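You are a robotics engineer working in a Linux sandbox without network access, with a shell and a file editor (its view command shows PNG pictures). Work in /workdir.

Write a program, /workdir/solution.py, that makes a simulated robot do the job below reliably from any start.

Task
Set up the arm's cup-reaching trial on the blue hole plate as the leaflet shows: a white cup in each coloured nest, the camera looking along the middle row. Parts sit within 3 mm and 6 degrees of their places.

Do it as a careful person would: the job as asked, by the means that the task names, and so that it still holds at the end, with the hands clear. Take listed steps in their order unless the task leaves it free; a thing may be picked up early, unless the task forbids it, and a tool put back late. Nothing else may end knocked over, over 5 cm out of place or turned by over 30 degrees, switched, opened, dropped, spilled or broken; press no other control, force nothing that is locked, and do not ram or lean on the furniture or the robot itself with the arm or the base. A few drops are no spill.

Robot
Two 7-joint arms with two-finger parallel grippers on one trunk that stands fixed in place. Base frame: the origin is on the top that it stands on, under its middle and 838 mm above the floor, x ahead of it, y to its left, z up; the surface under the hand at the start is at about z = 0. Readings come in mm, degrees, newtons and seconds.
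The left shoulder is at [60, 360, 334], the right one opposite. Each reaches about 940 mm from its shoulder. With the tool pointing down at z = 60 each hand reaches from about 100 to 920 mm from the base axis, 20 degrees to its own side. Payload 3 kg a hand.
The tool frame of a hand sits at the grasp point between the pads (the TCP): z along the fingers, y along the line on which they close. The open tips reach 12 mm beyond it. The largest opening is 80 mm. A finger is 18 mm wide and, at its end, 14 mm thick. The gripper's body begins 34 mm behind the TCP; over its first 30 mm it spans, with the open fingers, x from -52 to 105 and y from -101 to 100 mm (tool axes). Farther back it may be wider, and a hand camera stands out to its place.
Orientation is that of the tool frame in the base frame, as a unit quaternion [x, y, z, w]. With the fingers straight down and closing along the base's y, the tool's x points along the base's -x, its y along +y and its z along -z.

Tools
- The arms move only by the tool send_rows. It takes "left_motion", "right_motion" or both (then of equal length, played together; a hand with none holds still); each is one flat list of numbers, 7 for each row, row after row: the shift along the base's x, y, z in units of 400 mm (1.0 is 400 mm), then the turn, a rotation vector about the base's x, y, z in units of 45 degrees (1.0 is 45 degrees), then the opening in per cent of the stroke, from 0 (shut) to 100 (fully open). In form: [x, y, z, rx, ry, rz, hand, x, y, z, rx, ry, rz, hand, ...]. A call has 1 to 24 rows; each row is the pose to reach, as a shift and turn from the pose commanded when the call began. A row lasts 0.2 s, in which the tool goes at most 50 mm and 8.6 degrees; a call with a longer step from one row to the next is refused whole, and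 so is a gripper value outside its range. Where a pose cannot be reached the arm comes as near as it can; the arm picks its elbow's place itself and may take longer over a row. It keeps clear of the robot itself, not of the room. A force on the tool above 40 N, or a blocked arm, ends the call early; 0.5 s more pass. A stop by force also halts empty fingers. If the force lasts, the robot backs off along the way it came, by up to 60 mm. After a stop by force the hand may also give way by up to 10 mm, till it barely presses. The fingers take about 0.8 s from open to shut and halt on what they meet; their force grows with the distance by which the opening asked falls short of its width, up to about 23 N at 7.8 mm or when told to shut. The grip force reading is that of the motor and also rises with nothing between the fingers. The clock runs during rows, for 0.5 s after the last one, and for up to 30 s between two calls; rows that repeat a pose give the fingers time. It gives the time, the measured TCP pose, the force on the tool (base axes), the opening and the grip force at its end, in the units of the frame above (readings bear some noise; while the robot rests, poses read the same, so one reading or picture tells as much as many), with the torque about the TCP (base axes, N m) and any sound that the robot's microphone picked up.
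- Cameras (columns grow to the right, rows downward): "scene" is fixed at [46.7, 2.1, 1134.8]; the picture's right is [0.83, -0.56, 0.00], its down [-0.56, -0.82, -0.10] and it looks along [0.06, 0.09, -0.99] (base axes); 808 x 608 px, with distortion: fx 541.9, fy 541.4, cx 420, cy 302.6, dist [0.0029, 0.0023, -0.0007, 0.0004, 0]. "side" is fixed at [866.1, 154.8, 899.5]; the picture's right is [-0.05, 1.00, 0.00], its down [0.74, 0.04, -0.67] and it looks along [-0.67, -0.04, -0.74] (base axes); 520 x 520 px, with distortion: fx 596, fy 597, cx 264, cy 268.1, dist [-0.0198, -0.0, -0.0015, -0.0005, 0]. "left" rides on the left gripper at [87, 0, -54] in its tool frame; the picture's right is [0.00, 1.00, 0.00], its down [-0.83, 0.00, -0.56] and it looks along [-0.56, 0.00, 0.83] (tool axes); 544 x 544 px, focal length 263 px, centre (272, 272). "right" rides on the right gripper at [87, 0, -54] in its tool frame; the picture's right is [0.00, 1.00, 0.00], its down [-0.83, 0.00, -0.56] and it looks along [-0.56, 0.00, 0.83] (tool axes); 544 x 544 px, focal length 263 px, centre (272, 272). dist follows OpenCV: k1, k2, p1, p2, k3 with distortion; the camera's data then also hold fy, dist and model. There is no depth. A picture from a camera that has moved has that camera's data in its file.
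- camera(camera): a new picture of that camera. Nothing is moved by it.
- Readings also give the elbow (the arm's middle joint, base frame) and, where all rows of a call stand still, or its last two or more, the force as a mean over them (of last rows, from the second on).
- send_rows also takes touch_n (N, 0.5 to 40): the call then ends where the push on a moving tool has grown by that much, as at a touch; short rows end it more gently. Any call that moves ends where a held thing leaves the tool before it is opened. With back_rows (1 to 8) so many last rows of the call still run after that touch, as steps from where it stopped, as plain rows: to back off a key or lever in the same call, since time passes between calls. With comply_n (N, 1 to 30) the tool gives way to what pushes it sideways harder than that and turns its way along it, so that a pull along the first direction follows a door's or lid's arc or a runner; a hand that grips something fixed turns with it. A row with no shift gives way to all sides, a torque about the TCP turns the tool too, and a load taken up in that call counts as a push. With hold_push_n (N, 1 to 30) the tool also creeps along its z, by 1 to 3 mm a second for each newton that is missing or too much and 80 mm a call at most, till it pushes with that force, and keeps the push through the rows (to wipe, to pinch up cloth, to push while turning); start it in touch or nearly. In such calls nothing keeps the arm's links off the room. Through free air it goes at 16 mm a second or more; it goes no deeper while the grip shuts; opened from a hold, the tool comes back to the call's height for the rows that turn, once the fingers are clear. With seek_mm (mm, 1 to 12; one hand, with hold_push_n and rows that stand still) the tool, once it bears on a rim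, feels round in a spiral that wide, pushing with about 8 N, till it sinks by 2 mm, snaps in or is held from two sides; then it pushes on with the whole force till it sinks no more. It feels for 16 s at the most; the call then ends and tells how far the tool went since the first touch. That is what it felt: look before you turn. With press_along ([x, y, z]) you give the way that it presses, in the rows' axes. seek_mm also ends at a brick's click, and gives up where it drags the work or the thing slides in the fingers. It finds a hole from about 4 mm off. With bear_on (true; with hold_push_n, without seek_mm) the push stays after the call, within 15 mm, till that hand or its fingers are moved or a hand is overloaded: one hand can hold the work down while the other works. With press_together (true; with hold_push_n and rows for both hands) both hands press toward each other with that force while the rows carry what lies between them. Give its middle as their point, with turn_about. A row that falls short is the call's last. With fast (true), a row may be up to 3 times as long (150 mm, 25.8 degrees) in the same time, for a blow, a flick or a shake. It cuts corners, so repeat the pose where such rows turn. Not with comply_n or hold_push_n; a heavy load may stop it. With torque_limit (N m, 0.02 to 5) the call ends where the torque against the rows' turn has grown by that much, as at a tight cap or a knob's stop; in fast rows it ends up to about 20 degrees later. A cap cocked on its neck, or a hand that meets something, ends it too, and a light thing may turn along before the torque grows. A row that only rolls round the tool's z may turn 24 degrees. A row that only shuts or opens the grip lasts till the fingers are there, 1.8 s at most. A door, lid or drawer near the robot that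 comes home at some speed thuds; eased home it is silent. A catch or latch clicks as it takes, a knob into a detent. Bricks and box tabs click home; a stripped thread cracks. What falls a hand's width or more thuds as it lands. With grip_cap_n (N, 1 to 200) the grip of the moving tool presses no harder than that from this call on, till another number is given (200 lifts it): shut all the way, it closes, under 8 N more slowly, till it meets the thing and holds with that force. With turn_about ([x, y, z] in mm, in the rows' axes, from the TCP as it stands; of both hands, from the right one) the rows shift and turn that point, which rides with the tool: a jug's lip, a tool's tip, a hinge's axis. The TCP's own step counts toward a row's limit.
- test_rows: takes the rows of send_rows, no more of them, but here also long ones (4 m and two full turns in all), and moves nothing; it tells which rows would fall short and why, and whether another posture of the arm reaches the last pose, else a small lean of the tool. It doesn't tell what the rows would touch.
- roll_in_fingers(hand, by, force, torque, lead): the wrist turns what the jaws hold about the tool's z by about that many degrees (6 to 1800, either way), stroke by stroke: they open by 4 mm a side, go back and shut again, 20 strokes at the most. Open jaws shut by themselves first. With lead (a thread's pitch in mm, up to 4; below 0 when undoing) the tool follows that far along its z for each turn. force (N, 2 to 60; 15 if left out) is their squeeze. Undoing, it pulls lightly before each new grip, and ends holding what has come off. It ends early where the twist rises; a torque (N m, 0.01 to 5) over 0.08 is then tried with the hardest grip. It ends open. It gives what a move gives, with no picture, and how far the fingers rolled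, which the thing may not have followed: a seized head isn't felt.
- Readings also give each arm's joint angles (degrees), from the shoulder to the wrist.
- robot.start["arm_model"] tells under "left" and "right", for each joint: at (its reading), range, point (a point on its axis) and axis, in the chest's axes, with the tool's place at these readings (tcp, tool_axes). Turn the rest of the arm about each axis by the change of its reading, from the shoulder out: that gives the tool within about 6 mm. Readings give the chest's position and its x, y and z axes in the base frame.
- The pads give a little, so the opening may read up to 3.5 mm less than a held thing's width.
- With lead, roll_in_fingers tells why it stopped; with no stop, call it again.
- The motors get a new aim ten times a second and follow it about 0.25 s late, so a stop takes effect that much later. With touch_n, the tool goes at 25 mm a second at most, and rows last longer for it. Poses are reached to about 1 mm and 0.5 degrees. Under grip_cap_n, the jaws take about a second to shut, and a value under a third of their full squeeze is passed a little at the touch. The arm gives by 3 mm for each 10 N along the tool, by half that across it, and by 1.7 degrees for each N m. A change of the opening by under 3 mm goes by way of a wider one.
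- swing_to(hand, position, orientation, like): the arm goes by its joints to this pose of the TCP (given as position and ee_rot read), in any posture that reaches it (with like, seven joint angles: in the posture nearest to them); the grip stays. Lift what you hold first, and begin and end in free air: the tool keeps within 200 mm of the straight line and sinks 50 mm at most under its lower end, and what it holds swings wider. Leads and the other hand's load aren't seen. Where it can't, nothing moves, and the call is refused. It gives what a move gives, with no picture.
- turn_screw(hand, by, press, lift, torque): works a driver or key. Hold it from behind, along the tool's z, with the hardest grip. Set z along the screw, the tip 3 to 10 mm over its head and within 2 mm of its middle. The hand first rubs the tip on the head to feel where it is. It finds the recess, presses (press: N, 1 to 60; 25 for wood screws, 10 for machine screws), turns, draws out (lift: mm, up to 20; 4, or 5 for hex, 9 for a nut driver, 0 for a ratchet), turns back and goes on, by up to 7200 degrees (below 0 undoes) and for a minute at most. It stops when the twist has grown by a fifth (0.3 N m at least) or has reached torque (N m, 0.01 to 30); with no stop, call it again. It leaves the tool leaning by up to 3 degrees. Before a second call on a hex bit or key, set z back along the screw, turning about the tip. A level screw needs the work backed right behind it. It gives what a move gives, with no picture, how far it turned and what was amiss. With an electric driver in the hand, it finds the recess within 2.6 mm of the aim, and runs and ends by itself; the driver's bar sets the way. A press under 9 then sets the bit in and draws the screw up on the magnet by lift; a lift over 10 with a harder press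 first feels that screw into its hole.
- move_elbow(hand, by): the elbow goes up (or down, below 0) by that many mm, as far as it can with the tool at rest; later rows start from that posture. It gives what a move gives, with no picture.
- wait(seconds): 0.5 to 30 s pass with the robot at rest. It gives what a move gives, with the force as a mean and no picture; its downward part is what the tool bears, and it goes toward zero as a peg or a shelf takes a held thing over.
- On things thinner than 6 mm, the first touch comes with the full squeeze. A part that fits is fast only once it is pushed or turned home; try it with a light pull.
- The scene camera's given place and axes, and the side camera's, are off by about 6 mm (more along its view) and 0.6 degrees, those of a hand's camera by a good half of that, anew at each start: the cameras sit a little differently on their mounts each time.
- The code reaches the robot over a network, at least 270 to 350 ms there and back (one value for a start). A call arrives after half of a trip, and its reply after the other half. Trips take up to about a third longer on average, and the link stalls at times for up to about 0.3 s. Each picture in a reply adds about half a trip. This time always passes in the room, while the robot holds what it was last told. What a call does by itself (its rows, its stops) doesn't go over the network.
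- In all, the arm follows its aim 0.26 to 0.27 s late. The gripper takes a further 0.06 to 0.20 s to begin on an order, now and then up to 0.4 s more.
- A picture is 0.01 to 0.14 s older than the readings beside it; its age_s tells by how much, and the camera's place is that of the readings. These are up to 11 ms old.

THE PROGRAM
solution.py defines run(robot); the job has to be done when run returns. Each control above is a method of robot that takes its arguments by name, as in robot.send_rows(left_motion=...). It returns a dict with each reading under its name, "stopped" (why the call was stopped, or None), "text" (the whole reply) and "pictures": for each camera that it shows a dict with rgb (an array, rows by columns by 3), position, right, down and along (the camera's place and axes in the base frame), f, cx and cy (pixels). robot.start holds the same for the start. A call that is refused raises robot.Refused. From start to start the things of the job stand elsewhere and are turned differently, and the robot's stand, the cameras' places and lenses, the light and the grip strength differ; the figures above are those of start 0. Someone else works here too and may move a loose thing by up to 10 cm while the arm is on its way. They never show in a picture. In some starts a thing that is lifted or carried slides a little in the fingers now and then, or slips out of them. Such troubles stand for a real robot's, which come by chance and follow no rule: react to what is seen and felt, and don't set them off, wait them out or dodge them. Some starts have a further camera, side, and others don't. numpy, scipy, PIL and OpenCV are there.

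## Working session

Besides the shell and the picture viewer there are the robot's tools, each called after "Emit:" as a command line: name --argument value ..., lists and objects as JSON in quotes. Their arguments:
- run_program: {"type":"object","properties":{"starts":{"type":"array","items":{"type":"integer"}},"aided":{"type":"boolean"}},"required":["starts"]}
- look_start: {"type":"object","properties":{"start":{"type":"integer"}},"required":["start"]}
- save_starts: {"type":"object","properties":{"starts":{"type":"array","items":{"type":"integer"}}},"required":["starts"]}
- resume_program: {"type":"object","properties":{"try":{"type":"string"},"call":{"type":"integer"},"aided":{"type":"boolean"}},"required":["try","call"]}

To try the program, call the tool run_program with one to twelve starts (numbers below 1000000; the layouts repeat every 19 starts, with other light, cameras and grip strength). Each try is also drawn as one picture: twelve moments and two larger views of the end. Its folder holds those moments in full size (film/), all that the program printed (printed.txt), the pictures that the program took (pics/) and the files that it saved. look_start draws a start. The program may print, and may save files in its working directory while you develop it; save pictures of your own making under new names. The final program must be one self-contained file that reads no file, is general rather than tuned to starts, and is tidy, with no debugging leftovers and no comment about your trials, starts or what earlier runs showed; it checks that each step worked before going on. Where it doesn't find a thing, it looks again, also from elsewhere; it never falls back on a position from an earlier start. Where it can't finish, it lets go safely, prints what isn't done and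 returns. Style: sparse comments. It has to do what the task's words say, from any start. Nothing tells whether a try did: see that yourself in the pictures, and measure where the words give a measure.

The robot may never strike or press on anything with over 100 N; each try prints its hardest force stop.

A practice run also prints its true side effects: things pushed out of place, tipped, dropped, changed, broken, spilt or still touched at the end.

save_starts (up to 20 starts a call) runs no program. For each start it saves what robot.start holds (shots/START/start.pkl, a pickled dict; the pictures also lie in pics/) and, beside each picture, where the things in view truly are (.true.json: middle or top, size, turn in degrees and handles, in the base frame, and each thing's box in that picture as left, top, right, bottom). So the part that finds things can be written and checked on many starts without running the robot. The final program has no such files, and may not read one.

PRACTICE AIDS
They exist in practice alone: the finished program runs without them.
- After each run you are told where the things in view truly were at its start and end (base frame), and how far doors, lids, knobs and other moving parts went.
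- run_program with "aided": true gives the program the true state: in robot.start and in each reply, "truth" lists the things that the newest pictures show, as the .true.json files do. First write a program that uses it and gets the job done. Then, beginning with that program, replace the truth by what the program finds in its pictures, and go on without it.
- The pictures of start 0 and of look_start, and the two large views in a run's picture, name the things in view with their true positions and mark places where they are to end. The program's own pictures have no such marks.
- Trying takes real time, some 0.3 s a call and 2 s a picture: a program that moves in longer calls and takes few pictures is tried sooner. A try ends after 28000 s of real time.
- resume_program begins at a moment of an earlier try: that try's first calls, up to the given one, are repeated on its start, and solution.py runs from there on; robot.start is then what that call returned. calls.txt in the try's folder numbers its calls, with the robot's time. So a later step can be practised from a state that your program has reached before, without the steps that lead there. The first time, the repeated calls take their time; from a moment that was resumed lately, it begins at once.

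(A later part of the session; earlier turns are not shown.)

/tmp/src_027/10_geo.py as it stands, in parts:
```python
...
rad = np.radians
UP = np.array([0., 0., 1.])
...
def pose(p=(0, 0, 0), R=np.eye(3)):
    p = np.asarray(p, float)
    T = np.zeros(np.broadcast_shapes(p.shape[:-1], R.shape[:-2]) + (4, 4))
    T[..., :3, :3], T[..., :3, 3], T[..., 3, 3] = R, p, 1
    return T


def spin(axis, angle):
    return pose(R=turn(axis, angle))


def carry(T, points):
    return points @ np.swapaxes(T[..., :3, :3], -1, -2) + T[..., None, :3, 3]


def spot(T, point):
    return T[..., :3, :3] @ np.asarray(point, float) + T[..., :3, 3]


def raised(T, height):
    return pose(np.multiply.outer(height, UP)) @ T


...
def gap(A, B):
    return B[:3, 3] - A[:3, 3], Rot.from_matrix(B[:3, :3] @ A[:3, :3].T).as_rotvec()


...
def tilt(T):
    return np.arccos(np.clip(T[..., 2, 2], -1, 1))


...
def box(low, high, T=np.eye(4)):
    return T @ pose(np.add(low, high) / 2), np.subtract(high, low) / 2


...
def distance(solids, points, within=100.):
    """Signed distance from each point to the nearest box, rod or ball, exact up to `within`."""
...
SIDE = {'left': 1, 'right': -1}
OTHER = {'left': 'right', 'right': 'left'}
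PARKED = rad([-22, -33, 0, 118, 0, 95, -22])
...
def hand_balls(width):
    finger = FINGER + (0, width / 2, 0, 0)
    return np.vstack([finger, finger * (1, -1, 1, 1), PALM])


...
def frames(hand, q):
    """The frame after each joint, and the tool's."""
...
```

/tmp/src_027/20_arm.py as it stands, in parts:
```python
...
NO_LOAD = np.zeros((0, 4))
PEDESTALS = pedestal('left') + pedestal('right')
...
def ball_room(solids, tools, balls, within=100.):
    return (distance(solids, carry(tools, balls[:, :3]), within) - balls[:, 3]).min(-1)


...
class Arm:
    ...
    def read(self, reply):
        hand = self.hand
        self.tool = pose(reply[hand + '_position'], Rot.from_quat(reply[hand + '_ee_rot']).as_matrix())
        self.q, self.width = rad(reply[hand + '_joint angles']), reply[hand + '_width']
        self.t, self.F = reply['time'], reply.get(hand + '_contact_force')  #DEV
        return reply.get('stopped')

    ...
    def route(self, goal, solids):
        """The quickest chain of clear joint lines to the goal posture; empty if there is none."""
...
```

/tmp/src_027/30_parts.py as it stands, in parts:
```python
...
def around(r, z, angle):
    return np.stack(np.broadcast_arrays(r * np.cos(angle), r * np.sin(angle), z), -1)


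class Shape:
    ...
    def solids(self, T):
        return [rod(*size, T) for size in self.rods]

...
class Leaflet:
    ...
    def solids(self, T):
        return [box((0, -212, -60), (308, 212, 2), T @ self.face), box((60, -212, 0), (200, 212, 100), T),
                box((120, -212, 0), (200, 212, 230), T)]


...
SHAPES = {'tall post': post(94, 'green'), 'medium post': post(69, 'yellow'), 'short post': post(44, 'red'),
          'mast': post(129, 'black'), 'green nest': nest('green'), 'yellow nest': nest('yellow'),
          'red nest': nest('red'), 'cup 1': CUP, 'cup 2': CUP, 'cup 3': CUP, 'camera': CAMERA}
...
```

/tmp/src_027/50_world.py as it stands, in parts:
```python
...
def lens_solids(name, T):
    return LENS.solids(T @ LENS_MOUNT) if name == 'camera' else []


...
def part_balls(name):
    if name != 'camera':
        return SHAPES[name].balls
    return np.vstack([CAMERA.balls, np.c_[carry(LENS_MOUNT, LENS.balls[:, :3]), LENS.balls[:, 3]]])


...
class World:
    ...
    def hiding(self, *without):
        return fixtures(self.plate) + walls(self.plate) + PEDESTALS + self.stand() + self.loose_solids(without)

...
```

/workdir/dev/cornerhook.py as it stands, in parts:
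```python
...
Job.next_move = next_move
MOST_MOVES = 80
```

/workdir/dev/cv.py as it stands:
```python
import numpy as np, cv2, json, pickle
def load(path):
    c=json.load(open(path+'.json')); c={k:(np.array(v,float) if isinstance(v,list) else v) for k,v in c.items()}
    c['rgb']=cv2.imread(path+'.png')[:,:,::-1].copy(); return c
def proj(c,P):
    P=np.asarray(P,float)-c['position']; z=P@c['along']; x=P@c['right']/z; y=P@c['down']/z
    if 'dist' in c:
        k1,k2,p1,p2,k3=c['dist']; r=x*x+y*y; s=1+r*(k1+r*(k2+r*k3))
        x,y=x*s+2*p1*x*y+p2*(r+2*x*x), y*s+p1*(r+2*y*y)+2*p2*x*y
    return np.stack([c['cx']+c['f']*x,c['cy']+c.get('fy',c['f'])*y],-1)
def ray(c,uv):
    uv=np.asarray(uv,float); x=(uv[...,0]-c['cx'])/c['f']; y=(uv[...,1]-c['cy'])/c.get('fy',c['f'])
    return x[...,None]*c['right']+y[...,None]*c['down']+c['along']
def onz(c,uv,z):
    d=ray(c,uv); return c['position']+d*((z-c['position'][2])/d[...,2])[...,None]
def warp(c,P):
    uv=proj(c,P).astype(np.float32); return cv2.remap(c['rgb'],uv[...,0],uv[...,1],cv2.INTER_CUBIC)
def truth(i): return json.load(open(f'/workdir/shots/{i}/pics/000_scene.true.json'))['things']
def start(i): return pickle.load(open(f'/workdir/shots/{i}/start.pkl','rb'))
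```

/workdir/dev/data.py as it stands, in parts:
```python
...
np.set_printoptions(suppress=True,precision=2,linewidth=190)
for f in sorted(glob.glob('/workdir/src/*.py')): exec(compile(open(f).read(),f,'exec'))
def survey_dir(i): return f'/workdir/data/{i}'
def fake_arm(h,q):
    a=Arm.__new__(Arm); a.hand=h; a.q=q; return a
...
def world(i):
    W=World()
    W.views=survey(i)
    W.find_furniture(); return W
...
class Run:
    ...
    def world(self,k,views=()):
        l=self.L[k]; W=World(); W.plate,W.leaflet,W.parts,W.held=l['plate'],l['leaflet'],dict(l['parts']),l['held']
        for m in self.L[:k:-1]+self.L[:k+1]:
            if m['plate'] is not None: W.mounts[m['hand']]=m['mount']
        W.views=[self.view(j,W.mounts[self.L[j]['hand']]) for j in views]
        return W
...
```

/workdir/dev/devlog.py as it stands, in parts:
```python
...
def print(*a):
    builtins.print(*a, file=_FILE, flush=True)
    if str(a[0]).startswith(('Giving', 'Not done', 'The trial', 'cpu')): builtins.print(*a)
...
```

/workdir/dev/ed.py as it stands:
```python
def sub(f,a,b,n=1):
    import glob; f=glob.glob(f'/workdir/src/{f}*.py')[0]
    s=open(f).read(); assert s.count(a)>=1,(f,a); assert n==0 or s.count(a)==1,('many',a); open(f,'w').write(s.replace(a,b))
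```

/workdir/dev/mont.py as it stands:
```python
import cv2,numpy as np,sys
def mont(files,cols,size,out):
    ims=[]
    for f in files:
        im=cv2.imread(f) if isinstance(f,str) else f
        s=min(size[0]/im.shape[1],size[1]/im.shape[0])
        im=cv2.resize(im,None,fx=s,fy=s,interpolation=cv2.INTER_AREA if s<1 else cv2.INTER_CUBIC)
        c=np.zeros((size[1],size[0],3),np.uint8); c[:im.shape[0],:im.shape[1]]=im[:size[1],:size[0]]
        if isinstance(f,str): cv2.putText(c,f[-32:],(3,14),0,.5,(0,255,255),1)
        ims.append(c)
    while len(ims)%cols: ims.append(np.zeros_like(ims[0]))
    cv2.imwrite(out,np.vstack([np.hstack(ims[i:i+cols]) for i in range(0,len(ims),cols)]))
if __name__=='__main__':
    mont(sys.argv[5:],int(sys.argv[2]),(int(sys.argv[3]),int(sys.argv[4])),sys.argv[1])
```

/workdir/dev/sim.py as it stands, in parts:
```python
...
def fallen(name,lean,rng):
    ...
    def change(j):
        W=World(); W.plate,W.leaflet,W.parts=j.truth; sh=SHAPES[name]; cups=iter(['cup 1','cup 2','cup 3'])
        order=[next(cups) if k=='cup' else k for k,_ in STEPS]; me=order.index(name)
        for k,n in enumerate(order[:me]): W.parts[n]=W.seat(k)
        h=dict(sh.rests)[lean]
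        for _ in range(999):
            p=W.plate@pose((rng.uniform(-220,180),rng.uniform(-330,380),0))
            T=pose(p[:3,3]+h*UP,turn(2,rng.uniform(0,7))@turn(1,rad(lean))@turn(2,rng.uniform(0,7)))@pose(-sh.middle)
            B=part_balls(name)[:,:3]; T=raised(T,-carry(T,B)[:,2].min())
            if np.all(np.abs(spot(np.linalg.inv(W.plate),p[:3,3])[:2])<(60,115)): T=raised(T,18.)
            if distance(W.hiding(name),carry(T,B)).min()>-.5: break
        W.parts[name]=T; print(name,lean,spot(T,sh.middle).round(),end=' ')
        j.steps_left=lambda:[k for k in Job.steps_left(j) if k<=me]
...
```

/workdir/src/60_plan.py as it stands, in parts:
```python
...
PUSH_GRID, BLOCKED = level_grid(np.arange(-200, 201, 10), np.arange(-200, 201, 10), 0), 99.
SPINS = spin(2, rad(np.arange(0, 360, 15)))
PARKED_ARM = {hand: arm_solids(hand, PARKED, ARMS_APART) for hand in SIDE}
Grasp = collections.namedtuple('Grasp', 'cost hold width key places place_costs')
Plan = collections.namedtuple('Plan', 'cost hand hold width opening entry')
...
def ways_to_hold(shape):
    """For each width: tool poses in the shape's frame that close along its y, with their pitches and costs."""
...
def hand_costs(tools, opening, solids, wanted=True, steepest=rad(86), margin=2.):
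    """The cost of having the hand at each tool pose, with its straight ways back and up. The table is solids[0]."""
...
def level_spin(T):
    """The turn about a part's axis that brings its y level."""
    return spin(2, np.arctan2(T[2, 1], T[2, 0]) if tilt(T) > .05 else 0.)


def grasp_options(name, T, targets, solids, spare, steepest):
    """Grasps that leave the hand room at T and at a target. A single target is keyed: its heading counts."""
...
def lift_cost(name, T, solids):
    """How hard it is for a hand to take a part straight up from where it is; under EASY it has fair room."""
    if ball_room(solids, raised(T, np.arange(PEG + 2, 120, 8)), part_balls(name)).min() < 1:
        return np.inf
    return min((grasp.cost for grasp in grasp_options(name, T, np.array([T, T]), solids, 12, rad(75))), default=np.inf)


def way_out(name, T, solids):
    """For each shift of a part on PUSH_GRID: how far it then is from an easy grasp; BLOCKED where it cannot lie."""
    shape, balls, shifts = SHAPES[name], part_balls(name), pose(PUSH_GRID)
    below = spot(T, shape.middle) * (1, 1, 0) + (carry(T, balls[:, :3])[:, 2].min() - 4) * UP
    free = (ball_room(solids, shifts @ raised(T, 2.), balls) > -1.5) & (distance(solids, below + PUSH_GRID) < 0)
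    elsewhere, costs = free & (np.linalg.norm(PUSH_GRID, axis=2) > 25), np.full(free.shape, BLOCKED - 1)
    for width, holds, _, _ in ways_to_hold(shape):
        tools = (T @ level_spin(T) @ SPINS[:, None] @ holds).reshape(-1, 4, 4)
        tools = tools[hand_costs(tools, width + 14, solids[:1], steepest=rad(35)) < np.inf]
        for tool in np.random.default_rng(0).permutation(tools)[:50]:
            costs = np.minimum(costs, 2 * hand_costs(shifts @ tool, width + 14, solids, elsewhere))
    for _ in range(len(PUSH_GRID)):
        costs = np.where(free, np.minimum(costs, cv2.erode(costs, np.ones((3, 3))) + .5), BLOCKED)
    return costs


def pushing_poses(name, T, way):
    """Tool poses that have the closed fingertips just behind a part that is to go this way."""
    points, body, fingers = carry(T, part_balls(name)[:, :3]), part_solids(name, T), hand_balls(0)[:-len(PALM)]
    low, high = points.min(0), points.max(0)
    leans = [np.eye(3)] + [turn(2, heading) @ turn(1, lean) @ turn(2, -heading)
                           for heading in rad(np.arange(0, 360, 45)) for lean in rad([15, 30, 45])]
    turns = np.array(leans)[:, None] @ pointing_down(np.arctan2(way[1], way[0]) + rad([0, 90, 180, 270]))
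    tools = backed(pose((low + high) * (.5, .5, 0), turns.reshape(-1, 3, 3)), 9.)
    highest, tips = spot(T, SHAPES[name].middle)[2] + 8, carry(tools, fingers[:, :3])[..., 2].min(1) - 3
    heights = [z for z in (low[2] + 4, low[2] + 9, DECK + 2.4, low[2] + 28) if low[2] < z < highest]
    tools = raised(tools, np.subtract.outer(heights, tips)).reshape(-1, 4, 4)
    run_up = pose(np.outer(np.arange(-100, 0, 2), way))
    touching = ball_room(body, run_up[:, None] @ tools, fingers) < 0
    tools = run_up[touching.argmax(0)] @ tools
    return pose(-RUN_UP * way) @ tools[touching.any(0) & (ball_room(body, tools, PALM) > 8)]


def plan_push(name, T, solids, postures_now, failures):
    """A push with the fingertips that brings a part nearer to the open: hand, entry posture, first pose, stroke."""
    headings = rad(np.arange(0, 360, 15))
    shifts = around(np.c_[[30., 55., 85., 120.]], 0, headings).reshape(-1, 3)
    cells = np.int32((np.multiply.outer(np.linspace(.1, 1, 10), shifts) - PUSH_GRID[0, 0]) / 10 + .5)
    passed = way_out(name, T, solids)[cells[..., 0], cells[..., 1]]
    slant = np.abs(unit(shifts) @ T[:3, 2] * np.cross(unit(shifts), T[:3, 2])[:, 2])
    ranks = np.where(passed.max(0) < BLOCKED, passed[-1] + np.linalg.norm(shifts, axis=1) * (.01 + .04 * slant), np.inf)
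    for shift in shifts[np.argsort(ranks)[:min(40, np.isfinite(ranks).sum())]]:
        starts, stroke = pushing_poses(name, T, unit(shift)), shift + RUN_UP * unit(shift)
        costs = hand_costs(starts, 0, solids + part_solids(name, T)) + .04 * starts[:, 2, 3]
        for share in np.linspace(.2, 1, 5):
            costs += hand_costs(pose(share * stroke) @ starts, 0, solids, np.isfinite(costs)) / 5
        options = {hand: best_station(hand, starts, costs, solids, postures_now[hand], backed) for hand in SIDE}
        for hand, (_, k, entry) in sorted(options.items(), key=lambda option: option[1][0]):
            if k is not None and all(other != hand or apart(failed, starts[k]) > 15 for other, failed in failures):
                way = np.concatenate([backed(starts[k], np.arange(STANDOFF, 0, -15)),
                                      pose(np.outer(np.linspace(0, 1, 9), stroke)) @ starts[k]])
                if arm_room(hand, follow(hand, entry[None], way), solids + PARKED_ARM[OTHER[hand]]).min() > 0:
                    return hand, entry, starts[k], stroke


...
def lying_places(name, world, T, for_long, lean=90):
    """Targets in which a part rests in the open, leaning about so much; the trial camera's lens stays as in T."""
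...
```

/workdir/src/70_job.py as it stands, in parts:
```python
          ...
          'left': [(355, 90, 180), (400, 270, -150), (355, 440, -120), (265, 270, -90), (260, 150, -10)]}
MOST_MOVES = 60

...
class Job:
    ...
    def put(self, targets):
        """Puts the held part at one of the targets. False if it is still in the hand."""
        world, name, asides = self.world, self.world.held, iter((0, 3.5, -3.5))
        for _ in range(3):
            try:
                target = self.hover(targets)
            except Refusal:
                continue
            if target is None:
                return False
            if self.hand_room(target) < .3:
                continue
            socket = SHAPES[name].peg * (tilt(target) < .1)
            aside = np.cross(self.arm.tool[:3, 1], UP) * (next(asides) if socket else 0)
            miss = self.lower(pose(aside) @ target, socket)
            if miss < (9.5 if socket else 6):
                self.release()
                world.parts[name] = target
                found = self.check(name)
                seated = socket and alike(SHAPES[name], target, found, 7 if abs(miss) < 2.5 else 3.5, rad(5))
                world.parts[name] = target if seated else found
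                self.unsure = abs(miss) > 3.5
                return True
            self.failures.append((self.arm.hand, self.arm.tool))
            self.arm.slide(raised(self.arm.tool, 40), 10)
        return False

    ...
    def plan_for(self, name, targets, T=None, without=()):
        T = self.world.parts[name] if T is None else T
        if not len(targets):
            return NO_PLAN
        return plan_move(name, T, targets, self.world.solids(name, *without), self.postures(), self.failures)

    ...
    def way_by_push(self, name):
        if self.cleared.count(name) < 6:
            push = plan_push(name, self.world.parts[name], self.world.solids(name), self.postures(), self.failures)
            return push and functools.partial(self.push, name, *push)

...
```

```bash
cd /workdir/dev; export OMP_NUM_THREADS=1 OPENBLAS_NUM_THREADS=1; grep -n "lift_cost\|def fair\|def ease" /tmp/src_02*/[67]0*.py | head; awk '/MOVE camera left 8.8/,/MOVE camera left 5.6/' ../runs/029_start254/log.txt | grep -v track | cut -c1-170 | head -50
```

```text
/tmp/src_025/60_plan.py:150:def lift_cost(name, T, solids):
/tmp/src_025/70_job.py:333:            afterwards = lift_cost(other, T, solids + part_solids(name, seat))
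/tmp/src_025/70_job.py:334:            if afterwards > EASY and afterwards > lift_cost(other, T, solids) + 1:
/tmp/src_025/70_job.py:352:        in_vain = {top: lift_cost(name, T, world.solids(name, *world.stack(top))) > EASY for top in tops}
/tmp/src_027/60_plan.py:153:def lift_cost(name, T, solids):
/tmp/src_027/70_job.py:343:            afterwards = lift_cost(other, T, solids + part_solids(name, seat))
/tmp/src_027/70_job.py:344:            if afterwards > EASY and afterwards > lift_cost(other, T, solids) + 1:
/tmp/src_027/70_job.py:362:        in_vain = {top: lift_cost(name, T, world.solids(name, *world.stack(top))) > EASY for top in tops}
MOVE camera left 8.8 to [ 271. -275.   24.] 1 hold [-6.  3. 18.] 100.0 open 53.6
  431s right swing  at [ 393.6 -495.3  552.8] off [-0.6 -0.3  0.2] 0.2 w 79.8 F [0.0, 0.1, -0.7] 
  434s left swing  at [514.1 231.3 338.5] off [ 0.2 -0.4 -0. ] 0.1 w 79.8 F [-0.3, 0.4, -0.3] 
  436s left swing  at [305.9 -22.9 118.3] off [-0.4 -0.6  0. ] 0.4 w 79.8 F [0.3, 0.1, 0.7] 
  437s left rows  at [306.1 -22.7 118.4] off [-0.2 -0.4  0.1] 0.2 w 54.0 F [0.0, 0.2, -0.8] 
   picture 50 [309.97   9.79   0.  ] [3.5 2.8 0.7]
  442s left rows touch at [308.5 -12.1  48.3] off [-1.   1.7 -0.5] 0.3 w 54.0 F [0.4, 0.7, 0.6] 
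  443s left rows touch at [310.3 -14.   48.2] off [-0.2  1.4 -1.1] 0.2 w 54.0 F [0.1, 0.4, 0.1] 
  444s left rows grip_ at [310.1 -14.9  48.3] off [-0.4  0.5 -1. ] 0.2 w 44.6 F [-0.3, -0.2, 0.2] 
  447s left rows  at [308.4 -13.2 109.4] off [-1.1  0.6  0.6] 0.1 w 44.5 F [-1.0, -0.1, -2.4] 
  448s left swing  at [309.1 -13.4 209.8] off [ 0.4 -0.1  0.2] 0.2 w 44.5 F [0.6, 0.4, 0.1] 
  451s left swing  at [ 288.3 -275.6   89. ] off [-0.2 -0.4 -0.2] 0.0 w 44.5 F [-0.7, -0.6, -0.3] 
   picture 51 [309.97   9.79   0.  ] [3.5 2.8 0.7]
   in hand 0.22 0.28 [0. 0. 0.] [0. 0. 0.]
  455s left rows touch at [ 287.3 -275.5   47.9] off [-1.2 -0.3 14.7] 0.3 w 44.5 F [0.7, -1.0, -0.5] stopped in row 3 (left hand): the force on the tool changed 
  458s left rows hold_ press at [ 287.5 -275.9   45.9] off [ 0.2 -0.4 -2. ] 0.1 w 44.5 F [0.0, 0.8, 3.0] 
   lowered [-1.  -0.7 16.7]
  460s left rows  at [ 287.3 -275.2   84.3] off [-0.2  0.7 -1.6] 0.1 w 44.5 F [-0.6, 0.7, -1.6] 
  461s left swing  at [ 288.4 -275.5   88.6] off [-0.1 -0.3 -0.6] 0.3 w 44.5 F [-0.5, -0.2, -1.3] 
   picture 52 [309.97   9.79   0.  ] [3.5 2.8 0.7]
   in hand 0.22 0.27 [0. 0. 0.] [0. 0. 0.]
  465s left rows touch at [ 287.6 -275.7   45.4] off [-0.9 -0.5 12.2] 0.3 w 44.5 F [0.0, -1.0, 0.0] stopped in row 3 (left hand): the force on the tool changed 
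  468s left rows hold_ press at [ 287.5 -276.2   45. ] off [-0.1 -0.5 -0.4] 0.1 w 44.5 F [-0.2, -1.2, 2.9] 
   lowered [-1.  -1.  15.8]
  470s left rows  at [ 287.5 -275.2   82.5] off [ 0.   1.  -2.5] 0.2 w 44.5 F [-0.3, -0.4, -0.8] 
  471s left swing  at [ 289.1 -274.6   88.9] off [ 0.6  0.6 -0.3] 0.4 w 44.5 F [-0.3, 0.5, -1.1] 
   picture 53 [309.97   9.79   0.  ] [3.5 2.8 0.7]
   in hand 0.23 0.25 [0. 0. 0.] [0. 0. 0.]
  475s left rows touch at [ 287.7 -275.6   44.8] off [-0.8 -0.4 11.6] 0.2 w 44.2 F [0.1, -0.4, -1.3] stopped in row 3 (left hand): the force on the tool changed 
  478s left rows hold_ press at [ 288.6 -276.1   43.2] off [ 0.9 -0.5 -1.6] 0.2 w 44.2 F [-1.1, 0.3, 4.1] 
   lowered [ 0.1 -0.9 14. ]
  480s left rows  at [ 287.5 -274.7   80.3] off [-1.1  1.4 -2.9] 0.3 w 44.2 F [0.9, 0.5, -0.6] 
  481s left swing  at [ 289.1 -290.5   89.3] off [ 0.6 -0.3  0.1] 0.3 w 44.2 F [-0.4, 0.4, -0.5] 
   picture 54 [309.97   9.79   0.  ] [3.5 2.8 0.7]
   in hand 0.24 0.31 [0. 0. 0.] [0. 0. 0.]
  486s left rows touch at [ 288.9 -290.6   43. ] off [ 0.4 -0.4  9.8] 0.2 w 44.4 F [0.3, -0.3, -1.3] stopped in row 3 (left hand): the force on the tool changed 
  488s left rows hold_ press at [ 288.7 -290.9   42. ] off [-0.2 -0.3 -1. ] 0.3 w 44.7 F [-1.1, 0.3, 3.5] 
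   lowered [ 0.2 -0.7 12.8]
  490s left rows  at [ 287.8 -291.8   79.3] off [-0.9 -0.9 -2.7] 0.3 w 44.7 F [0.3, 0.1, -0.2] 
  491s left swing  at [ 288.8 -289.9   89. ] off [ 0.3  0.3 -0.2] 0.2 w 44.7 F [-0.3, 0.6, -1.1] 
   picture 55 [309.97   9.79   0.  ] [3.5 2.8 0.7]
   in hand 0.25 0.32 [0. 0. 0.] [0. 0. 0.]
  496s left rows touch at [ 289.7 -290.5   42. ] off [ 1.2 -0.3  8.8] 0.2 w 44.7 F [0.4, -0.1, -0.8] stopped in row 3 (left hand): the force on the tool changed 
  499s left rows hold_ press at [ 289.9 -290.8   40.4] off [ 0.2 -0.3 -1.6] 0.3 w 44.7 F [-0.8, 0.7, 3.4] 
   lowered [ 1.4 -0.6 11.2]
  500s left rows  at [ 289.2 -290.4   79.2] off [-0.7  0.4 -1.2] 0.2 w 44.7 F [-0.3, 0.1, -0.8] 
  502s left swing  at [ 288.3 -290.1   89.3] off [-0.2  0.1  0.1] 0.2 w 44.7 F [0.1, 0.4, -0.9] 
   picture 56 [309.97   9.79   0.  ] [3.5 2.8 0.7]
   in hand 0.27 0.33 [0. 0. 0.] [0. 0. 0.]
  506s left rows touch at [ 288.9 -291.1   40.1] off [ 0.4 -0.9  6.9] 0.2 w 44.7 F [-0.2, 0.4, 0.0] stopped in row 3 (left hand): the force on the tool changed 
```

```bash
cd /workdir/dev; export OMP_NUM_THREADS=1 OPENBLAS_NUM_THREADS=1; sed -n 1,30p ../src/10_geo.py; sed -n 60,103p ../src/10_geo.py; cat drops.sh; cat mock.py
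```

```text
"""Builds the cup-reaching trial on the hole plate, step by step as the leaflet shows. Units: mm, radians."""
import collections
import contextlib
import functools
import heapq
import itertools
import traceback  #DEV

import cv2
import numpy as np
from scipy.optimize import least_squares
from scipy.spatial.transform import Rotation as Rot

rad = np.radians
UP = np.array([0., 0., 1.])


def unit(v):
    return v / (np.linalg.norm(v, axis=-1, keepdims=True) + 1e-12)


def turn(axis, angle):
    angle = np.asarray(angle, float)
    R = np.zeros(angle.shape + (3, 3))
    i, j = (axis + 1) % 3, (axis + 2) % 3
    R[..., axis, axis] = 1
    R[..., i, i] = R[..., j, j] = np.cos(angle)
    R[..., j, i] = np.sin(angle)
    R[..., i, j] = -np.sin(angle)
    return R
def gap(A, B):
    return B[:3, 3] - A[:3, 3], Rot.from_matrix(B[:3, :3] @ A[:3, :3].T).as_rotvec()


def apart(A, B):
    return np.linalg.norm(B[:3, 3] - A[:3, 3])


def tilt(T):
    return np.arccos(np.clip(T[..., 2, 2], -1, 1))


def pointing_down(yaw, pitch=0.):
    return turn(2, yaw) @ turn(1, np.pi - np.asarray(pitch))


def box(low, high, T=np.eye(4)):
    return T @ pose(np.add(low, high) / 2), np.subtract(high, low) / 2


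def rod(radius, z0, z1, T=np.eye(4)):
    return T @ pose((0, 0, (z0 + z1) / 2)), np.array([radius, (z1 - z0) / 2])


def ball(radius, centre):
    return pose(centre), np.array([radius])


def distance(solids, points, within=100.):
    """Signed distance from each point to the nearest box, rod or ball, exact up to `within`."""
    flat = np.ascontiguousarray(points.reshape(-1, 3).T, np.float32)
    best = np.full(flat.shape[1], within, np.float32)
    low, high = flat.min(1), flat.max(1)
    for T, half in solids:
        if np.linalg.norm(np.clip(T[:3, 3], low, high) - T[:3, 3]) > np.linalg.norm(half) + within:
            continue
        local = np.abs(T[:3, :3].T.astype(np.float32) @ (flat - T[:3, 3:].astype(np.float32)))
        if len(half) < 3:
            round_axes = 4 - len(half)
            local = np.vstack([np.sqrt((local[:round_axes] ** 2).sum(0)), local[round_axes:]])
        local -= half[:, None].astype(np.float32)
        np.minimum(best, np.sqrt((np.maximum(local, 0) ** 2).sum(0)) + np.minimum(local.max(0), 0), out=best)
    return best.reshape(points.shape[:-1])

#!/bin/bash
cd /workdir/dev; export OMP_NUM_THREADS=1 OPENBLAS_NUM_THREADS=1
a=$1; b=$2
for c in "green nest:180" "red nest:90" "yellow nest:34" "cup 2:81" "cup 3:180" "tall post:90" "short post:90" "mast:90" "camera:59" "camera:78" "camera:93" "medium post:180"; do python3 sim.py drop "${c%:*}" ${c#*:} $a $b; done
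"""kinematic stand-in for the robot"""
import numpy as np, pickle
from scipy.spatial.transform import Rotation as Rot
class Mock:
    class Refused(Exception): pass
    def __init__(s, G, i, verbose=False):
        s.G=G; s.start=pickle.load(open(f'/workdir/shots/{i}/start.pkl','rb')); s.t=0; s.v=verbose; s.n=0
        s.q={h:np.radians(s.start[h+'_joint angles']) for h in ('left','right')}; s.w={h:80. for h in s.q}; s.held={h:0 for h in s.q}
    def reply(s,**k):
        r=dict(stopped=None,time=s.t,pictures={},text=''); s.n+=1
        for h,q in s.q.items():
            T=s.G['frames'](h,q)[7]; r[h+'_position']=T[:3,3].tolist(); r[h+'_ee_rot']=Rot.from_matrix(T[:3,:3]).as_quat().tolist(); r[h+'_joint angles']=np.degrees(q).tolist(); r[h+'_width']=max(s.w[h],s.held[h])
        r.update(k); return r
    def swing_to(s,hand,position,orientation,like):
        q=np.radians(like); s.t+=1.2+np.abs(q-s.q[hand]).max()/np.radians(40); s.q[hand]=q
        if s.v: print('  swing',hand,np.round(position),np.round(like))
        return s.reply()
    def send_rows(s,left_motion=None,right_motion=None,**k):
        h='left' if left_motion else 'right'; rows=np.array(left_motion or right_motion).reshape(-1,7); assert len(rows)<=24
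        d=np.diff(np.vstack([np.zeros(7),rows]),axis=0)
        assert np.linalg.norm(d[:,:3],axis=1).max()*400<=50 and np.linalg.norm(d[:,3:6],axis=1).max()*45<=8.6
        z=np.vstack([np.zeros(7),rows]); n=len(rows); rows=np.stack([np.interp(np.arange(1,3*n+1)/3,np.arange(n+1),c) for c in z.T],1); rows[:,6]=z[-1,6]
        T=s.G['frames'](h,s.q[h])[7]; path=s.G['pose'](T[:3,3]+rows[:,:3]*400,Rot.from_rotvec(rows[:,3:6]*np.pi/4).as_matrix()@T[:3,:3])
        Q=s.G['follow'](h,s.q[h][None],np.concatenate([path,path[-1:]]))[0]
        if s.G['limit_room'](Q).min()<0: print('   MOCK: rows out of reach',h,np.degrees(s.q[h]).round())
        else: s.q[h]=Q[-1]
        s.w[h]=rows[-1,6]*.8
        s.t+=.9+max(.2*n,np.linalg.norm(rows[-1,:3])*400/25 if 'touch_n' in k else 0)
        return s.reply()
    def camera(s,camera): s.t+=.5; return dict(pictures={})
```

```bash
cd /workdir/dev; cp -r ../src /tmp/src_029; sed -i "s#sorted(glob.glob('/workdir/src/\*.py'))#sorted(glob.glob(os.environ.get('SRC','/workdir/src')+'/*.py'))#" data.py; python3 - <<'E'
from ed import sub
s=open('sim.py').read()
s=s.replace("p=W.plate@pose((rng.uniform(-220,180),rng.uniform(-330,380),0))","p=W.plate@pose((rng.uniform(-330,330),rng.uniform(-400,400),0) if os.environ.get('WIDE') else (rng.uniform(-220,180),rng.uniform(-330,380),0))")
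s=s.replace("B=part_balls(name)[:,:3]; T=raised","if name=='camera' and lean==93: T=T@level_spin(T)@spin(2,rad(rng.choice([-1,1])*rng.uniform(0,120)+rng.choice([0,180])))\n            B=part_balls(name)[:,:3]; T=raised")
s=s.replace("if distance(W.hiding(name),carry(T,B)).min()>-.5: break","if distance(W.hiding(name),carry(T,B)).min()>-.5 and (lean!=93 or spot(T,sh.middle)[2]%18<5.5): break")
open('sim.py','w').write(s)
sub('60','''    return min((grasp.cost for grasp in grasp_options(name, T, np.array([T, T]), solids, 12, rad(75))), default=np.inf)
''','''    return min((grasp.cost for grasp in grasp_options(name, T, T[None], solids, 12, rad(75))), default=np.inf)
''')
src=open('../src/60_plan.py').read()
a=src.index('def way_out('); b=src.index('def pushing_poses('); c=src.index('def plan_push(')
new='''def way_out(name, T, solids):
    """For each shift of a part on PUSH_GRID: how far it must then be pushed to an easy grasp; BLOCKED if it cannot lie."""
    def least_cost(tools, opening, wanted, enough):
        tools, least = tools[hand_costs(tools, opening, solids[:1], steepest=rad(46)) < np.inf], np.where(wanted, np.inf, 0)
        for tool in np.random.default_rng(0).permutation(tools)[:60]:
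            least = np.minimum(least, hand_costs(shifts @ tool, opening, solids + NEAR_PEDESTALS, least > enough))
        return np.where(wanted, least, np.inf)

    shape, balls, shifts = SHAPES[name], part_balls(name), pose(PUSH_GRID)
    below = spot(T, shape.middle) * (1, 1, 0) + (carry(T, balls[:, :3])[:, 2].min() - 4) * UP
    free = ball_room(solids + PEDESTALS, shifts @ raised(T, 2.), balls) > -1.5
    free &= distance(solids, below + PUSH_GRID) < 0
    elsewhere, costs = free & (np.linalg.norm(PUSH_GRID, axis=2) > 25), np.where(free, BLOCKED - 1, BLOCKED)
    for width, holds, _, _ in ways_to_hold(shape):
        tools = (T @ level_spin(T) @ SPINS[:, None] @ holds).reshape(-1, 4, 4)
        tools = tools[(tilt(tools) > rad(145)) & (ball_room(lens_solids(name, T), tools, hand_balls(width + 14)) > 2)]
        costs = np.minimum(costs, 2 * least_cost(tools, width + 14, elsewhere, .3))
    ways = around(1, 0, rad(np.arange(0, 360, 45)))
    able = [least_cost(pushing_poses(name, T, way), 0, free & (costs > 1), BLOCKED) < np.inf for way in ways]
    for _, (way, can) in itertools.product(PUSH_GRID, zip(ways, able)):
        onward = ndimage.shift(costs, -way[:2].round(), order=0, cval=BLOCKED)
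        costs = np.where(can, np.minimum(costs, onward + .5), costs)
    return costs


'''
open('../src/60_plan.py','w').write(src[:a]+src[b:c]+new+src[c:])
sub('60','''Grasp = collections''','''NEAR_PEDESTALS = [(T, half + 40) for T, half in PEDESTALS]
Grasp = collections''')
sub('10','from scipy.optimize','from scipy import ndimage\nfrom scipy.optimize')
sub('70','''            if miss < (9.5 if socket else 6):''','''            if miss < (9.5 if socket else 6 if tilt(target) < .1 else 20):''')
sub('70','self.cleared.count(name) < 6','self.cleared.count(name) < 10')
sub('70','MOST_MOVES = 60','MOST_MOVES = 80')
E
export OMP_NUM_THREADS=1 OPENBLAS_NUM_THREADS=1
(timeout 560 python3 -u sim.py -v run 029_start260 79 > /tmp/r1.txt 2>&1 & timeout 560 python3 -u sim.py -v run 029_start250 125 > /tmp/r2.txt 2>&1; wait); cut -c1-220 /tmp/r1.txt /tmp/r2.txt
```

```text
PUSH camera left [606. 196.  43.] [ 0. 37.  0.] 45.0
PUSH camera left [617. 230.  42.] [-10.  36.   0.] 30.0
MOVE camera left 9.5 to [ 271. -275.   27.] 1 hold [ 6.  2. 28.] 70.0 open 53.6
MOVE camera left 5.8 to [309. 120. 119.] 1 hold [ 5.  5. 25.] 70.0 open 59.6
MOVE cup 2 right 4.1 to [255. -45.  54.] 24 hold [ 0.  0. 37.] 30.0 open 66
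MOVE cup 1 right 1.5 to [365.  10.  79.] 24 hold [ 0.  0. 37.] 10.0 open 66
MOVE cup 3 left 4.3 to [ 365. -100.  104.] 24 hold [ 0.  0. 37.] 40.0 open 66
13 ok 153s cpu 284 PUSH-cc:l[ 0. 37.]z43l45 PUSH-cc:l[-10.  36.]z42l30 cc:l9.5*93 cc:l5.8 c2:r4.1 c1:r1.5 c3:l4.3 []
PUSH camera right [ -1. 179.  40.] [-62.   0.   0.] 15.0
no clear way for the right arm
PUSH camera right [ -1. 165.  32.] [-36.  10.   0.] 0.0
no clear way for the right arm
PUSH camera right [-119.  194.   35.] [ 36. -10.   0.] 15.0
no clear way for the right arm
PUSH camera left [-106.  202.   41.] [ 32. -18.   0.] 30.0
PUSH camera right [ 23. 179.  40.] [-89. -24.   0.] 15.0
no clear way for the right arm
PUSH camera right [-93. 164.  35.] [127.   0.   0.] 15.0
no clear way for the right arm
```

```bash
cd /workdir/dev; export OMP_NUM_THREADS=1 OPENBLAS_NUM_THREADS=1; python3 - <<'E'
from ed import sub
sub('60','''    elsewhere, costs = free & (np.linalg.norm(PUSH_GRID, axis=2) > 25), np.where(free, BLOCKED - 1, BLOCKED)
''','''    elsewhere = free & (np.linalg.norm(PUSH_GRID, axis=2) > 25) & (below[0] + PUSH_GRID[..., 0] > 40)
    costs = np.where(free, BLOCKED - 1, BLOCKED)
''')
from data import *
import cProfile,pstats
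R=Run('029_start250'); W=R.world(125); T=W.parts['camera']
P={h:PARKED for h in SIDE}; F=[]
for n in range(3):
    t0=time.time()
    if n==0:
        pr=cProfile.Profile(); pr.enable()
    hand,entry,start,stroke=plan_push('camera',T,W.solids('camera'),P,F)
    if n==0: pr.disable(); pstats.Stats(pr).sort_stats('cumtime').print_stats(12)
    F.append((hand,start))
    print(hand,np.degrees(entry).round(),start[:3,3].round(),stroke.round(),[l[:3,3].round().tolist() for l in frames(hand,entry)[3:]],time.time()-t0)
    a=fake_arm(hand,PARKED); a.width=a.opening=0; a.load=NO_LOAD; a.refused=[]; a.rng=np.random.default_rng(0)
    print([len(a.route(entry,W.solids()+PARKED_ARM[OTHER[hand]])) for _ in range(5)])
E
```

```text
         4502345 function calls (4502343 primitive calls) in 10.023 seconds

   Ordered by: cumulative time
   List reduced from 202 to 12 due to restriction <12>

   ncalls  tottime  percall  cumtime  percall filename:lineno(function)
        1    0.001    0.001   10.022   10.022 /workdir/src/60_plan.py:205(plan_push)
     3874    0.085    0.000    8.288    0.002 /workdir/src/20_arm.py:23(ball_room)
     4477    4.260    0.001    7.940    0.002 /workdir/src/10_geo.py:89(distance)
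        1    0.004    0.004    7.714    7.714 /workdir/src/60_plan.py:179(way_out)
      628    0.115    0.000    6.376    0.010 /workdir/src/60_plan.py:43(hand_costs)
       10    0.049    0.005    6.101    0.610 /workdir/src/60_plan.py:181(least_cost)
        6    0.000    0.000    1.594    0.266 /workdir/src/60_plan.py:94(best_station)
        6    0.002    0.000    1.594    0.266 /workdir/src/60_plan.py:81(cheapest)
      518    0.001    0.000    1.592    0.003 /workdir/src/60_plan.py:95(<lambda>)
      518    0.013    0.000    1.591    0.003 /workdir/src/60_plan.py:60(station)
       11    0.013    0.001    1.502    0.137 /workdir/src/60_plan.py:162(pushing_poses)


right [  2. -64. 109. 121.  67.  48.  -1.] [-119.  194.   35.] [ 89. -24.   0.] [[-239.0, -293.0, 448.0], [-192.0, 61.0, 283.0], [-192.0, 61.0, 283.0], [-170.0, 143.0, 302.0], [-132.0, 181.0, 103.0]] 10.024666786193848
[0, 0, 0, 0, 0]
left [118.  -1.  18. 160.   1.  51.  15.] [-106.  202.   41.] [ 54. -31.   0.] [[4.0, 310.0, 652.0], [-150.0, 158.0, 324.0], [-150.0, 158.0, 324.0], [-204.0, 104.0, 280.0], [-131.0, 177.0, 101.0]] 8.8827486038208
[3, 3, 3, 3, 2]
right [ -3. -49. 122. 128.  29.  21.  44.] [-106.  202.   41.] [ 54. -31.   0.] [[-201.0, -277.0, 511.0], [-178.0, 23.0, 258.0], [-178.0, 23.0, 258.0], [-204.0, 104.0, 280.0], [-131.0, 177.0, 101.0]] 9.36937403678894
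[0, 0, 0, 0, 0]
```

```bash
cd /workdir/dev; export OMP_NUM_THREADS=1 OPENBLAS_NUM_THREADS=1; python3 - <<'E'
from ed import sub
sub('30','''    """The cell's frame and its camera's foot behind the leaflet, the bench to the left, and the side bounds."""''','''    """The cell's frame and its camera's foot, the bench to the left, the side bounds, and a bound behind the trunk."""''')
sub('30','''            box((-900, -1200, 0), (900, -745, 1500), plate)]''','''            box((-900, -1200, 0), (900, -745, 1500), plate), box((-900, -1, 0), (-110, 1, 1500))]''')
E
cat > wide.sh <<'E'
#!/bin/bash
# wide.sh "name:lean" a b  -> one line per seed, 2 at a time
cd /workdir/dev; export OMP_NUM_THREADS=1 OPENBLAS_NUM_THREADS=1 WIDE=1
seq $2 $(($3-1)) | xargs -P2 -I{} bash -c "echo {} \$(timeout 700 python3 -u sim.py drop '${1%:*}' ${1#*:} {} \$(({}+1)) 2>&1 | cut -c1-330)"
E
chmod +x wide.sh; timeout 500 python3 -u sim.py -v run 029_start250 125 | cut -c1-200; (./wide.sh camera:93 0 30 > /tmp/w_cam.txt 2>&1 &)
```

```text
PUSH camera left [-106.  202.   41.] [ 54. -31.   0.] 30.0
PUSH camera left [-60. 164.  42.] [ 36. -10.   0.] 30.0
no clear way for the left arm
PUSH camera right [-75. 155.  20.] [37.  0.  0.] 15.0
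no clear way for the right arm
PUSH camera left [-55. 114.  23.] [26. 26.  0.] 30.0
PUSH camera left [-38. 164.  42.] [36. 10.  0.] 30.0
   MOCK: rows out of reach left [-111.   80.  -61.  171.   86.   71. -169.]
```

```bash
sleep 570; cat /tmp/w_cam.txt
```

```text
0 camera 93 [ 400. -124. 21.] 0 ok 51s cpu 5 cc:r8.0 cc:r1.2 []
2 camera 93 [ 153. -151. 22.] 2 ok 34s cpu 5 cc:l6.3 []
1 camera 93 [ 321. -297. 21.] 1 ok 52s cpu 13 cc:l7.6 cc:l2.3 []
3 camera 93 [164. 79. 40.] 3 ok 31s cpu 4 cc:l7.6 []
4 camera 93 [ 509. -249. 22.] 4 ok 55s cpu 15 cc:r9.9*93 cc:l7.9 []
6 camera 93 [ 425. -126. 22.] 6 ok 58s cpu 7 cc:l5.4 cc:r2.0 []
7 camera 93 [ 224. -387. 22.] 7 ok 46s cpu 5 cc:r5.0 cc:r1.3 []
8 camera 93 [284. 185. 22.] 8 ok 57s cpu 22 cc:l9.7*93 cc:l6.3 []
9 camera 93 [548. 345. 22.] 9 ok 55s cpu 5 cc:l6.3 cc:r1.9 []
5 camera 93 [511. 257. 22.] 5 ok 59s cpu 151 c1:l1.9*0 cc:r9.3 []
11 camera 93 [21. 89. 22.] MOCK: rows out of reach left [-151. 65. -62. 168. 114. 45. -50.] 11 ok 93s cpu 193 PUSH-cc:l[92. 0.]z35l15 cc:r7.9 cc:r1.7 []
12 camera 93 [ 423. -298. 22.] 12 ok 36s cpu 6 cc:l6.7 []
13 camera 93 [ 386. -388. 22.] 13 ok 49s cpu 7 cc:r4.8 cc:r1.3 []
14 camera 93 [ 421. -366. 22.] 14 ok 29s cpu 9 cc:r6.9 []
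15 camera 93 [ 454. -114. 22.] 15 ok 31s cpu 3 cc:l8.6 []
10 camera 93 [ 82. -190. 22.] 10 ok 69s cpu 475 PUSH-cc:l[37. 0.]z35l15 PUSH-cc:l[-18. 32.]z34l15 PUSH-cc:l[16. 60.]z35l15 cc:l5.1 []
17 camera 93 [263. 99. 40.] 17 ok 49s cpu 12 cc:l7.8*93 cc:l6.7 []
```

```bash
sleep 560; cat /tmp/w_cam.txt | tail -n +18; pgrep -f sim.py
```

```text
16 camera 93 [354. -45. 40.] 16 ok 89s cpu 348 PUSH-cc:r[-32. 18.]z60l15 PUSH-cc:r[-32. 18.]z60l15 cc:r8.8*93 cc:r6.4 cc:r1.6 []
19 camera 93 [250. 150. 40.] 0 ok 61s cpu 13 cc:r30.9*93 cc:l6.3 []
20 camera 93 [164. -21. 22.] 1 ok 69s cpu 164 PUSH-cc:r[ 26. -26.]z43l15 cc:r8.2 cc:r1.1 []
21 camera 93 [ 260. -300. 22.] 2 ok 29s cpu 5 cc:r5.8 []
22 camera 93 [502. 182. 22.] 3 ok 62s cpu 31 cc:l6.3*93 cc:l6.9 []
23 camera 93 [438. 124. 22.] 4 ok 51s cpu 18 cc:l7.3*93 cc:l6.0 []
24 camera 93 [199. -66. 21.] 5 ok 33s cpu 4 cc:l9.1 []
25 camera 93 [164. -59. 22.] 6 ok 57s cpu 8 cc:l7.5 cc:r1.8 []
9725
9834
9835
9836
9838
9990
9991
9992
9994
```

```bash
for i in $(seq 56); do pgrep -f "sim.py drop" >/dev/null || break; sleep 10; done; cat /tmp/w_cam.txt | tail -n +26
```

```text
18 camera 93 [235. 365. 22.]
27 camera 93 [ 440. -139. 22.] 8 ok 48s cpu 6 cc:r5.5 cc:r1.3 []
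28 camera 93 [ 519. -332. 22.] 9 ok 54s cpu 6 cc:l8.3 cc:l2.2 []
29 camera 93 [481. 388. 22.] 10 ok 31s cpu 5 cc:l7.1 []
26 camera 93 [202. 333. 21.] 7 ok 102s cpu 419 c3:r4.3*0 PUSH-cc:r[ -64. -110.]z36l30 cc:r5.9*93 cc:l6.3 []
```

```bash
cd /workdir/dev; export OMP_NUM_THREADS=1 OPENBLAS_NUM_THREADS=1; python3 - <<'E'
from ed import sub
sub('70','''    def way_aside(self, name):
        world, T = self.world, self.world.parts[name]
''','''    def graspable(self, name):
        return self.plan_for(name, self.world.parts[name][None]).hand

    def way_aside(self, name):
        world, T = self.world, self.world.parts[name]
        if not self.graspable(name):
            return None
''')
sub('70','''        for targets in lying_places(name, world, T, False) if tilt(T) > rad(45) else []:
''','''        may_regrasp = tilt(T) > rad(45) and (best[0].hand or self.graspable(name))
        for targets in lying_places(name, world, T, False) if may_regrasp else []:
''')
E
export WIDE=1; (timeout 570 python3 -u sim.py -v drop camera 93 18 19 > /tmp/r1.txt 2>&1 & timeout 570 python3 -u sim.py -v drop camera 93 10 11 > /tmp/r2.txt 2>&1; wait); cut -c1-220 /tmp/r1.txt /tmp/r2.txt
```

```text
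camera 93 [235. 365.  22.] MOVE camera right 19.2 to [ 271. -224.   24.] 1 hold [ 2. -6. 52.] 120.0 open 54.4
no clear way for the right arm
MOVE camera right 22.2 to [ 271. -224.   24.] 1 hold [ 2. -6. 52.] 120.0 open 54.4
no clear way for the right arm
MOVE camera right 25.2 to [ 271. -224.   24.] 1 hold [ 2. -6. 52.] 120.0 open 54.4
no clear way for the right arm
MOVE camera right 28.2 to [ 271. -224.   24.] 1 hold [ 2. -6. 52.] 120.0 open 54.4
no clear way for the right arm
MOVE camera right 31.2 to [ 271. -224.   24.] 1 hold [ 2. -6. 52.] 120.0 open 54.4
no clear way for the right arm
MOVE camera right 34.2 to [ 271. -224.   24.] 1 hold [ 2. -6. 52.] 120.0 open 54.4
no clear way for the right arm
MOVE camera right 37.2 to [ 271. -224.   24.] 1 hold [ 2. -6. 52.] 120.0 open 54.4
no clear way for the right arm
MOVE camera right 40.2 to [ 271. -224.   24.] 1 hold [ 2. -6. 52.] 120.0 open 54.4
no clear way for the right arm
MOVE camera right 43.2 to [ 271. -224.   24.] 1 hold [ 2. -6. 52.] 120.0 open 54.4
no clear way for the right arm
MOVE camera right 46.2 to [ 271. -224.   24.] 1 hold [ 2. -6. 52.] 120.0 open 54.4
no clear way for the right arm
MOVE camera right 49.2 to [ 271. -224.   24.] 1 hold [ 2. -6. 52.] 120.0 open 54.4
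no clear way for the right arm
MOVE camera right 52.2 to [ 271. -224.   24.] 1 hold [ 2. -6. 52.] 120.0 open 54.4
no clear way for the right arm
MOVE camera right 55.2 to [ 271. -224.   24.] 1 hold [ 2. -6. 52.] 120.0 open 54.4
no clear way for the right arm
MOVE camera right 58.2 to [ 271. -224.   24.] 1 hold [ 2. -6. 52.] 120.0 open 54.4
no clear way for the right arm
MOVE camera right 61.2 to [ 271. -224.   24.] 1 hold [ 2. -6. 52.] 120.0 open 54.4
no clear way for the right arm
MOVE camera right 64.2 to [ 271. -224.   24.] 1 hold [ 2. -6. 52.] 120.0 open 54.4
no clear way for the right arm
MOVE camera right 67.2 to [ 271. -224.   24.] 1 hold [ 2. -6. 52.] 120.0 open 54.4
no clear way for the right arm
camera 93 [  82. -190.   22.] PUSH camera left [  25. -187.   35.] [37.  0.  0.] 15.0
PUSH camera left [ 144. -234.   34.] [-18.  32.   0.] 15.0
PUSH camera left [  90. -198.   35.] [16. 60.  0.] 15.0
MOVE camera left 5.1 to [309. 120. 119.] 1 hold [ 0.  0. 22.] 70.0 open 59.6
10 ok 69s cpu 89 PUSH-cc:l[37.  0.]z35l15 PUSH-cc:l[-18.  32.]z34l15 PUSH-cc:l[16. 60.]z35l15 cc:l5.1 []
```

```bash
cd /workdir/dev; export OMP_NUM_THREADS=1 OPENBLAS_NUM_THREADS=1; python3 - <<'E'
from ed import sub
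sub('60','''        """A change of arms costs a little, and a grasp like one that has failed costs much."""
        failed = [gap(tool, other) for other_hand, other in failures if other_hand == hand]
        return (.6 * (np.abs(postures_now[hand] - PARKED).max() < .1)
                + sum(3 * np.exp(-3 * twist @ twist - shift @ shift / 2000) for shift, twist in failed))
''','''        """A change of arms costs a little. A grasp like one that has failed costs much, and is dropped in the end."""
        gaps = [gap(tool, other) for other_hand, other in failures if other_hand == hand]
        failed = sum(np.exp(-3 * twist @ twist - shift @ shift / 2000) for shift, twist in gaps)
        return .6 * (np.abs(postures_now[hand] - PARKED).max() < .1) + 3 * failed if failed < 2.5 else np.inf
''')
E
export WIDE=1; (./wide.sh "cup 2:81" 30 50 > /tmp/w_cup.txt 2>&1 &) ; timeout 570 python3 -u sim.py -v drop camera 93 18 19 | cut -c1-220; cat /tmp/w_cup.txt
```

```text
camera 93 [235. 365.  22.] MOVE camera right 19.2 to [ 271. -224.   24.] 1 hold [ 2. -6. 52.] 120.0 open 54.4
no clear way for the right arm
MOVE camera right 22.2 to [ 271. -224.   24.] 1 hold [ 2. -6. 52.] 120.0 open 54.4
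no clear way for the right arm
MOVE camera right 25.2 to [ 271. -224.   24.] 1 hold [ 2. -6. 52.] 120.0 open 54.4
no clear way for the right arm
MOVE camera right 11.6 to [ 351. -334.   24.] 1 hold [ 0.  0. 22.] 120.0 open 59.6
MOVE camera left 6.4 to [309. 171. 119.] 1 hold [ 1. -4. 57.] 80.0 open 54.4
18 ok 61s cpu 218 cc:r11.6*93 cc:l6.4 []
31 cup 2 81 [ 577. -336. 22.] 12 ok 21s cpu 10 c3:l1.8 []
30 cup 2 81 [136. -46. 22.] 11 ok 30s cpu 10 c2:r7.4 []
33 cup 2 81 [273. 65. 41.] 14 ok 47s cpu 36 PUSH-c2:l[89. 24.]z63l30 c2:l7.1 []
34 cup 2 81 [325. 381. 23.] 15 ok 27s cpu 10 c3:r3.3 []
32 cup 2 81 [86. 67. 22.] 13 ok 82s cpu 55 PUSH-c2:r[ 26. -26.]z35l15 c2:r5.9*81 c2:l3.8 []
35 cup 2 81 [515. 333. 22.] 16 ok 33s cpu 17 c3:r4.0 []
36 cup 2 81 [100. -72. 23.] 17 ok 31s cpu 11 c2:l4.6 []
38 cup 2 81 [ 596. -308. 23.] 0 ok 21s cpu 5 c3:l1.7 []
37 cup 2 81 [444. 190. 22.] 18 ok 27s cpu 10 c2:l4.1 []
40 cup 2 81 [435. 348. 22.] 2 ok 28s cpu 8 c3:r3.3 []
41 cup 2 81 [509. 225. 23.] 3 ok 61s cpu 15 c2:r2.6*81 c2:l5.9 []
42 cup 2 81 [ 346. -338. 23.] 4 ok 27s cpu 12 c3:r1.7 []
43 cup 2 81 [ 412. -355. 22.] 5 ok 27s cpu 13 c3:r2.8 []
44 cup 2 81 [ 61. -184. 23.] 6 ok 25s cpu 8 c3:r1.9 []
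45 cup 2 81 [515. 302. 22.] 7 ok 26s cpu 6 c3:r3.2 []
46 cup 2 81 [ 577. -328. 23.] 8 ok 22s cpu 7 c3:l1.9 []
47 cup 2 81 [185. 182. 23.] 9 ok 55s cpu 20 c2:l12.8*81 c2:l4.7 []
39 cup 2 81 [311. 42. 40.] 1 ok 103s cpu 110 PUSH-c2:r[36. 10.]z61l15 PUSH-c2:r[-37. 0.]z58l0 PUSH-c2:r[-36. -10.]z63l30 c2:l12.1*81 c3:r2.0 []
48 cup 2 81 [410. 301. 22.] 10 ok 28s cpu 15 c2:l6.5 []
49 cup 2 81 [ 413. -379. 23.] 11 ok 26s cpu 7 c3:r2.6 []
```

```bash
cd /workdir/dev; (./wide.sh "short post:90" 50 66; ./wide.sh "mast:90" 66 82; ./wide.sh "red nest:34" 82 94; ./wide.sh "green nest:180" 94 110; ./wide.sh "tall post:90" 110 122) > /tmp/w_all.txt 2>&1; cat /tmp/w_all.txt
```

```text
Still running in the background as job /tmp/bash_jobs.1000/4198a5073557 (pid 10344).
```

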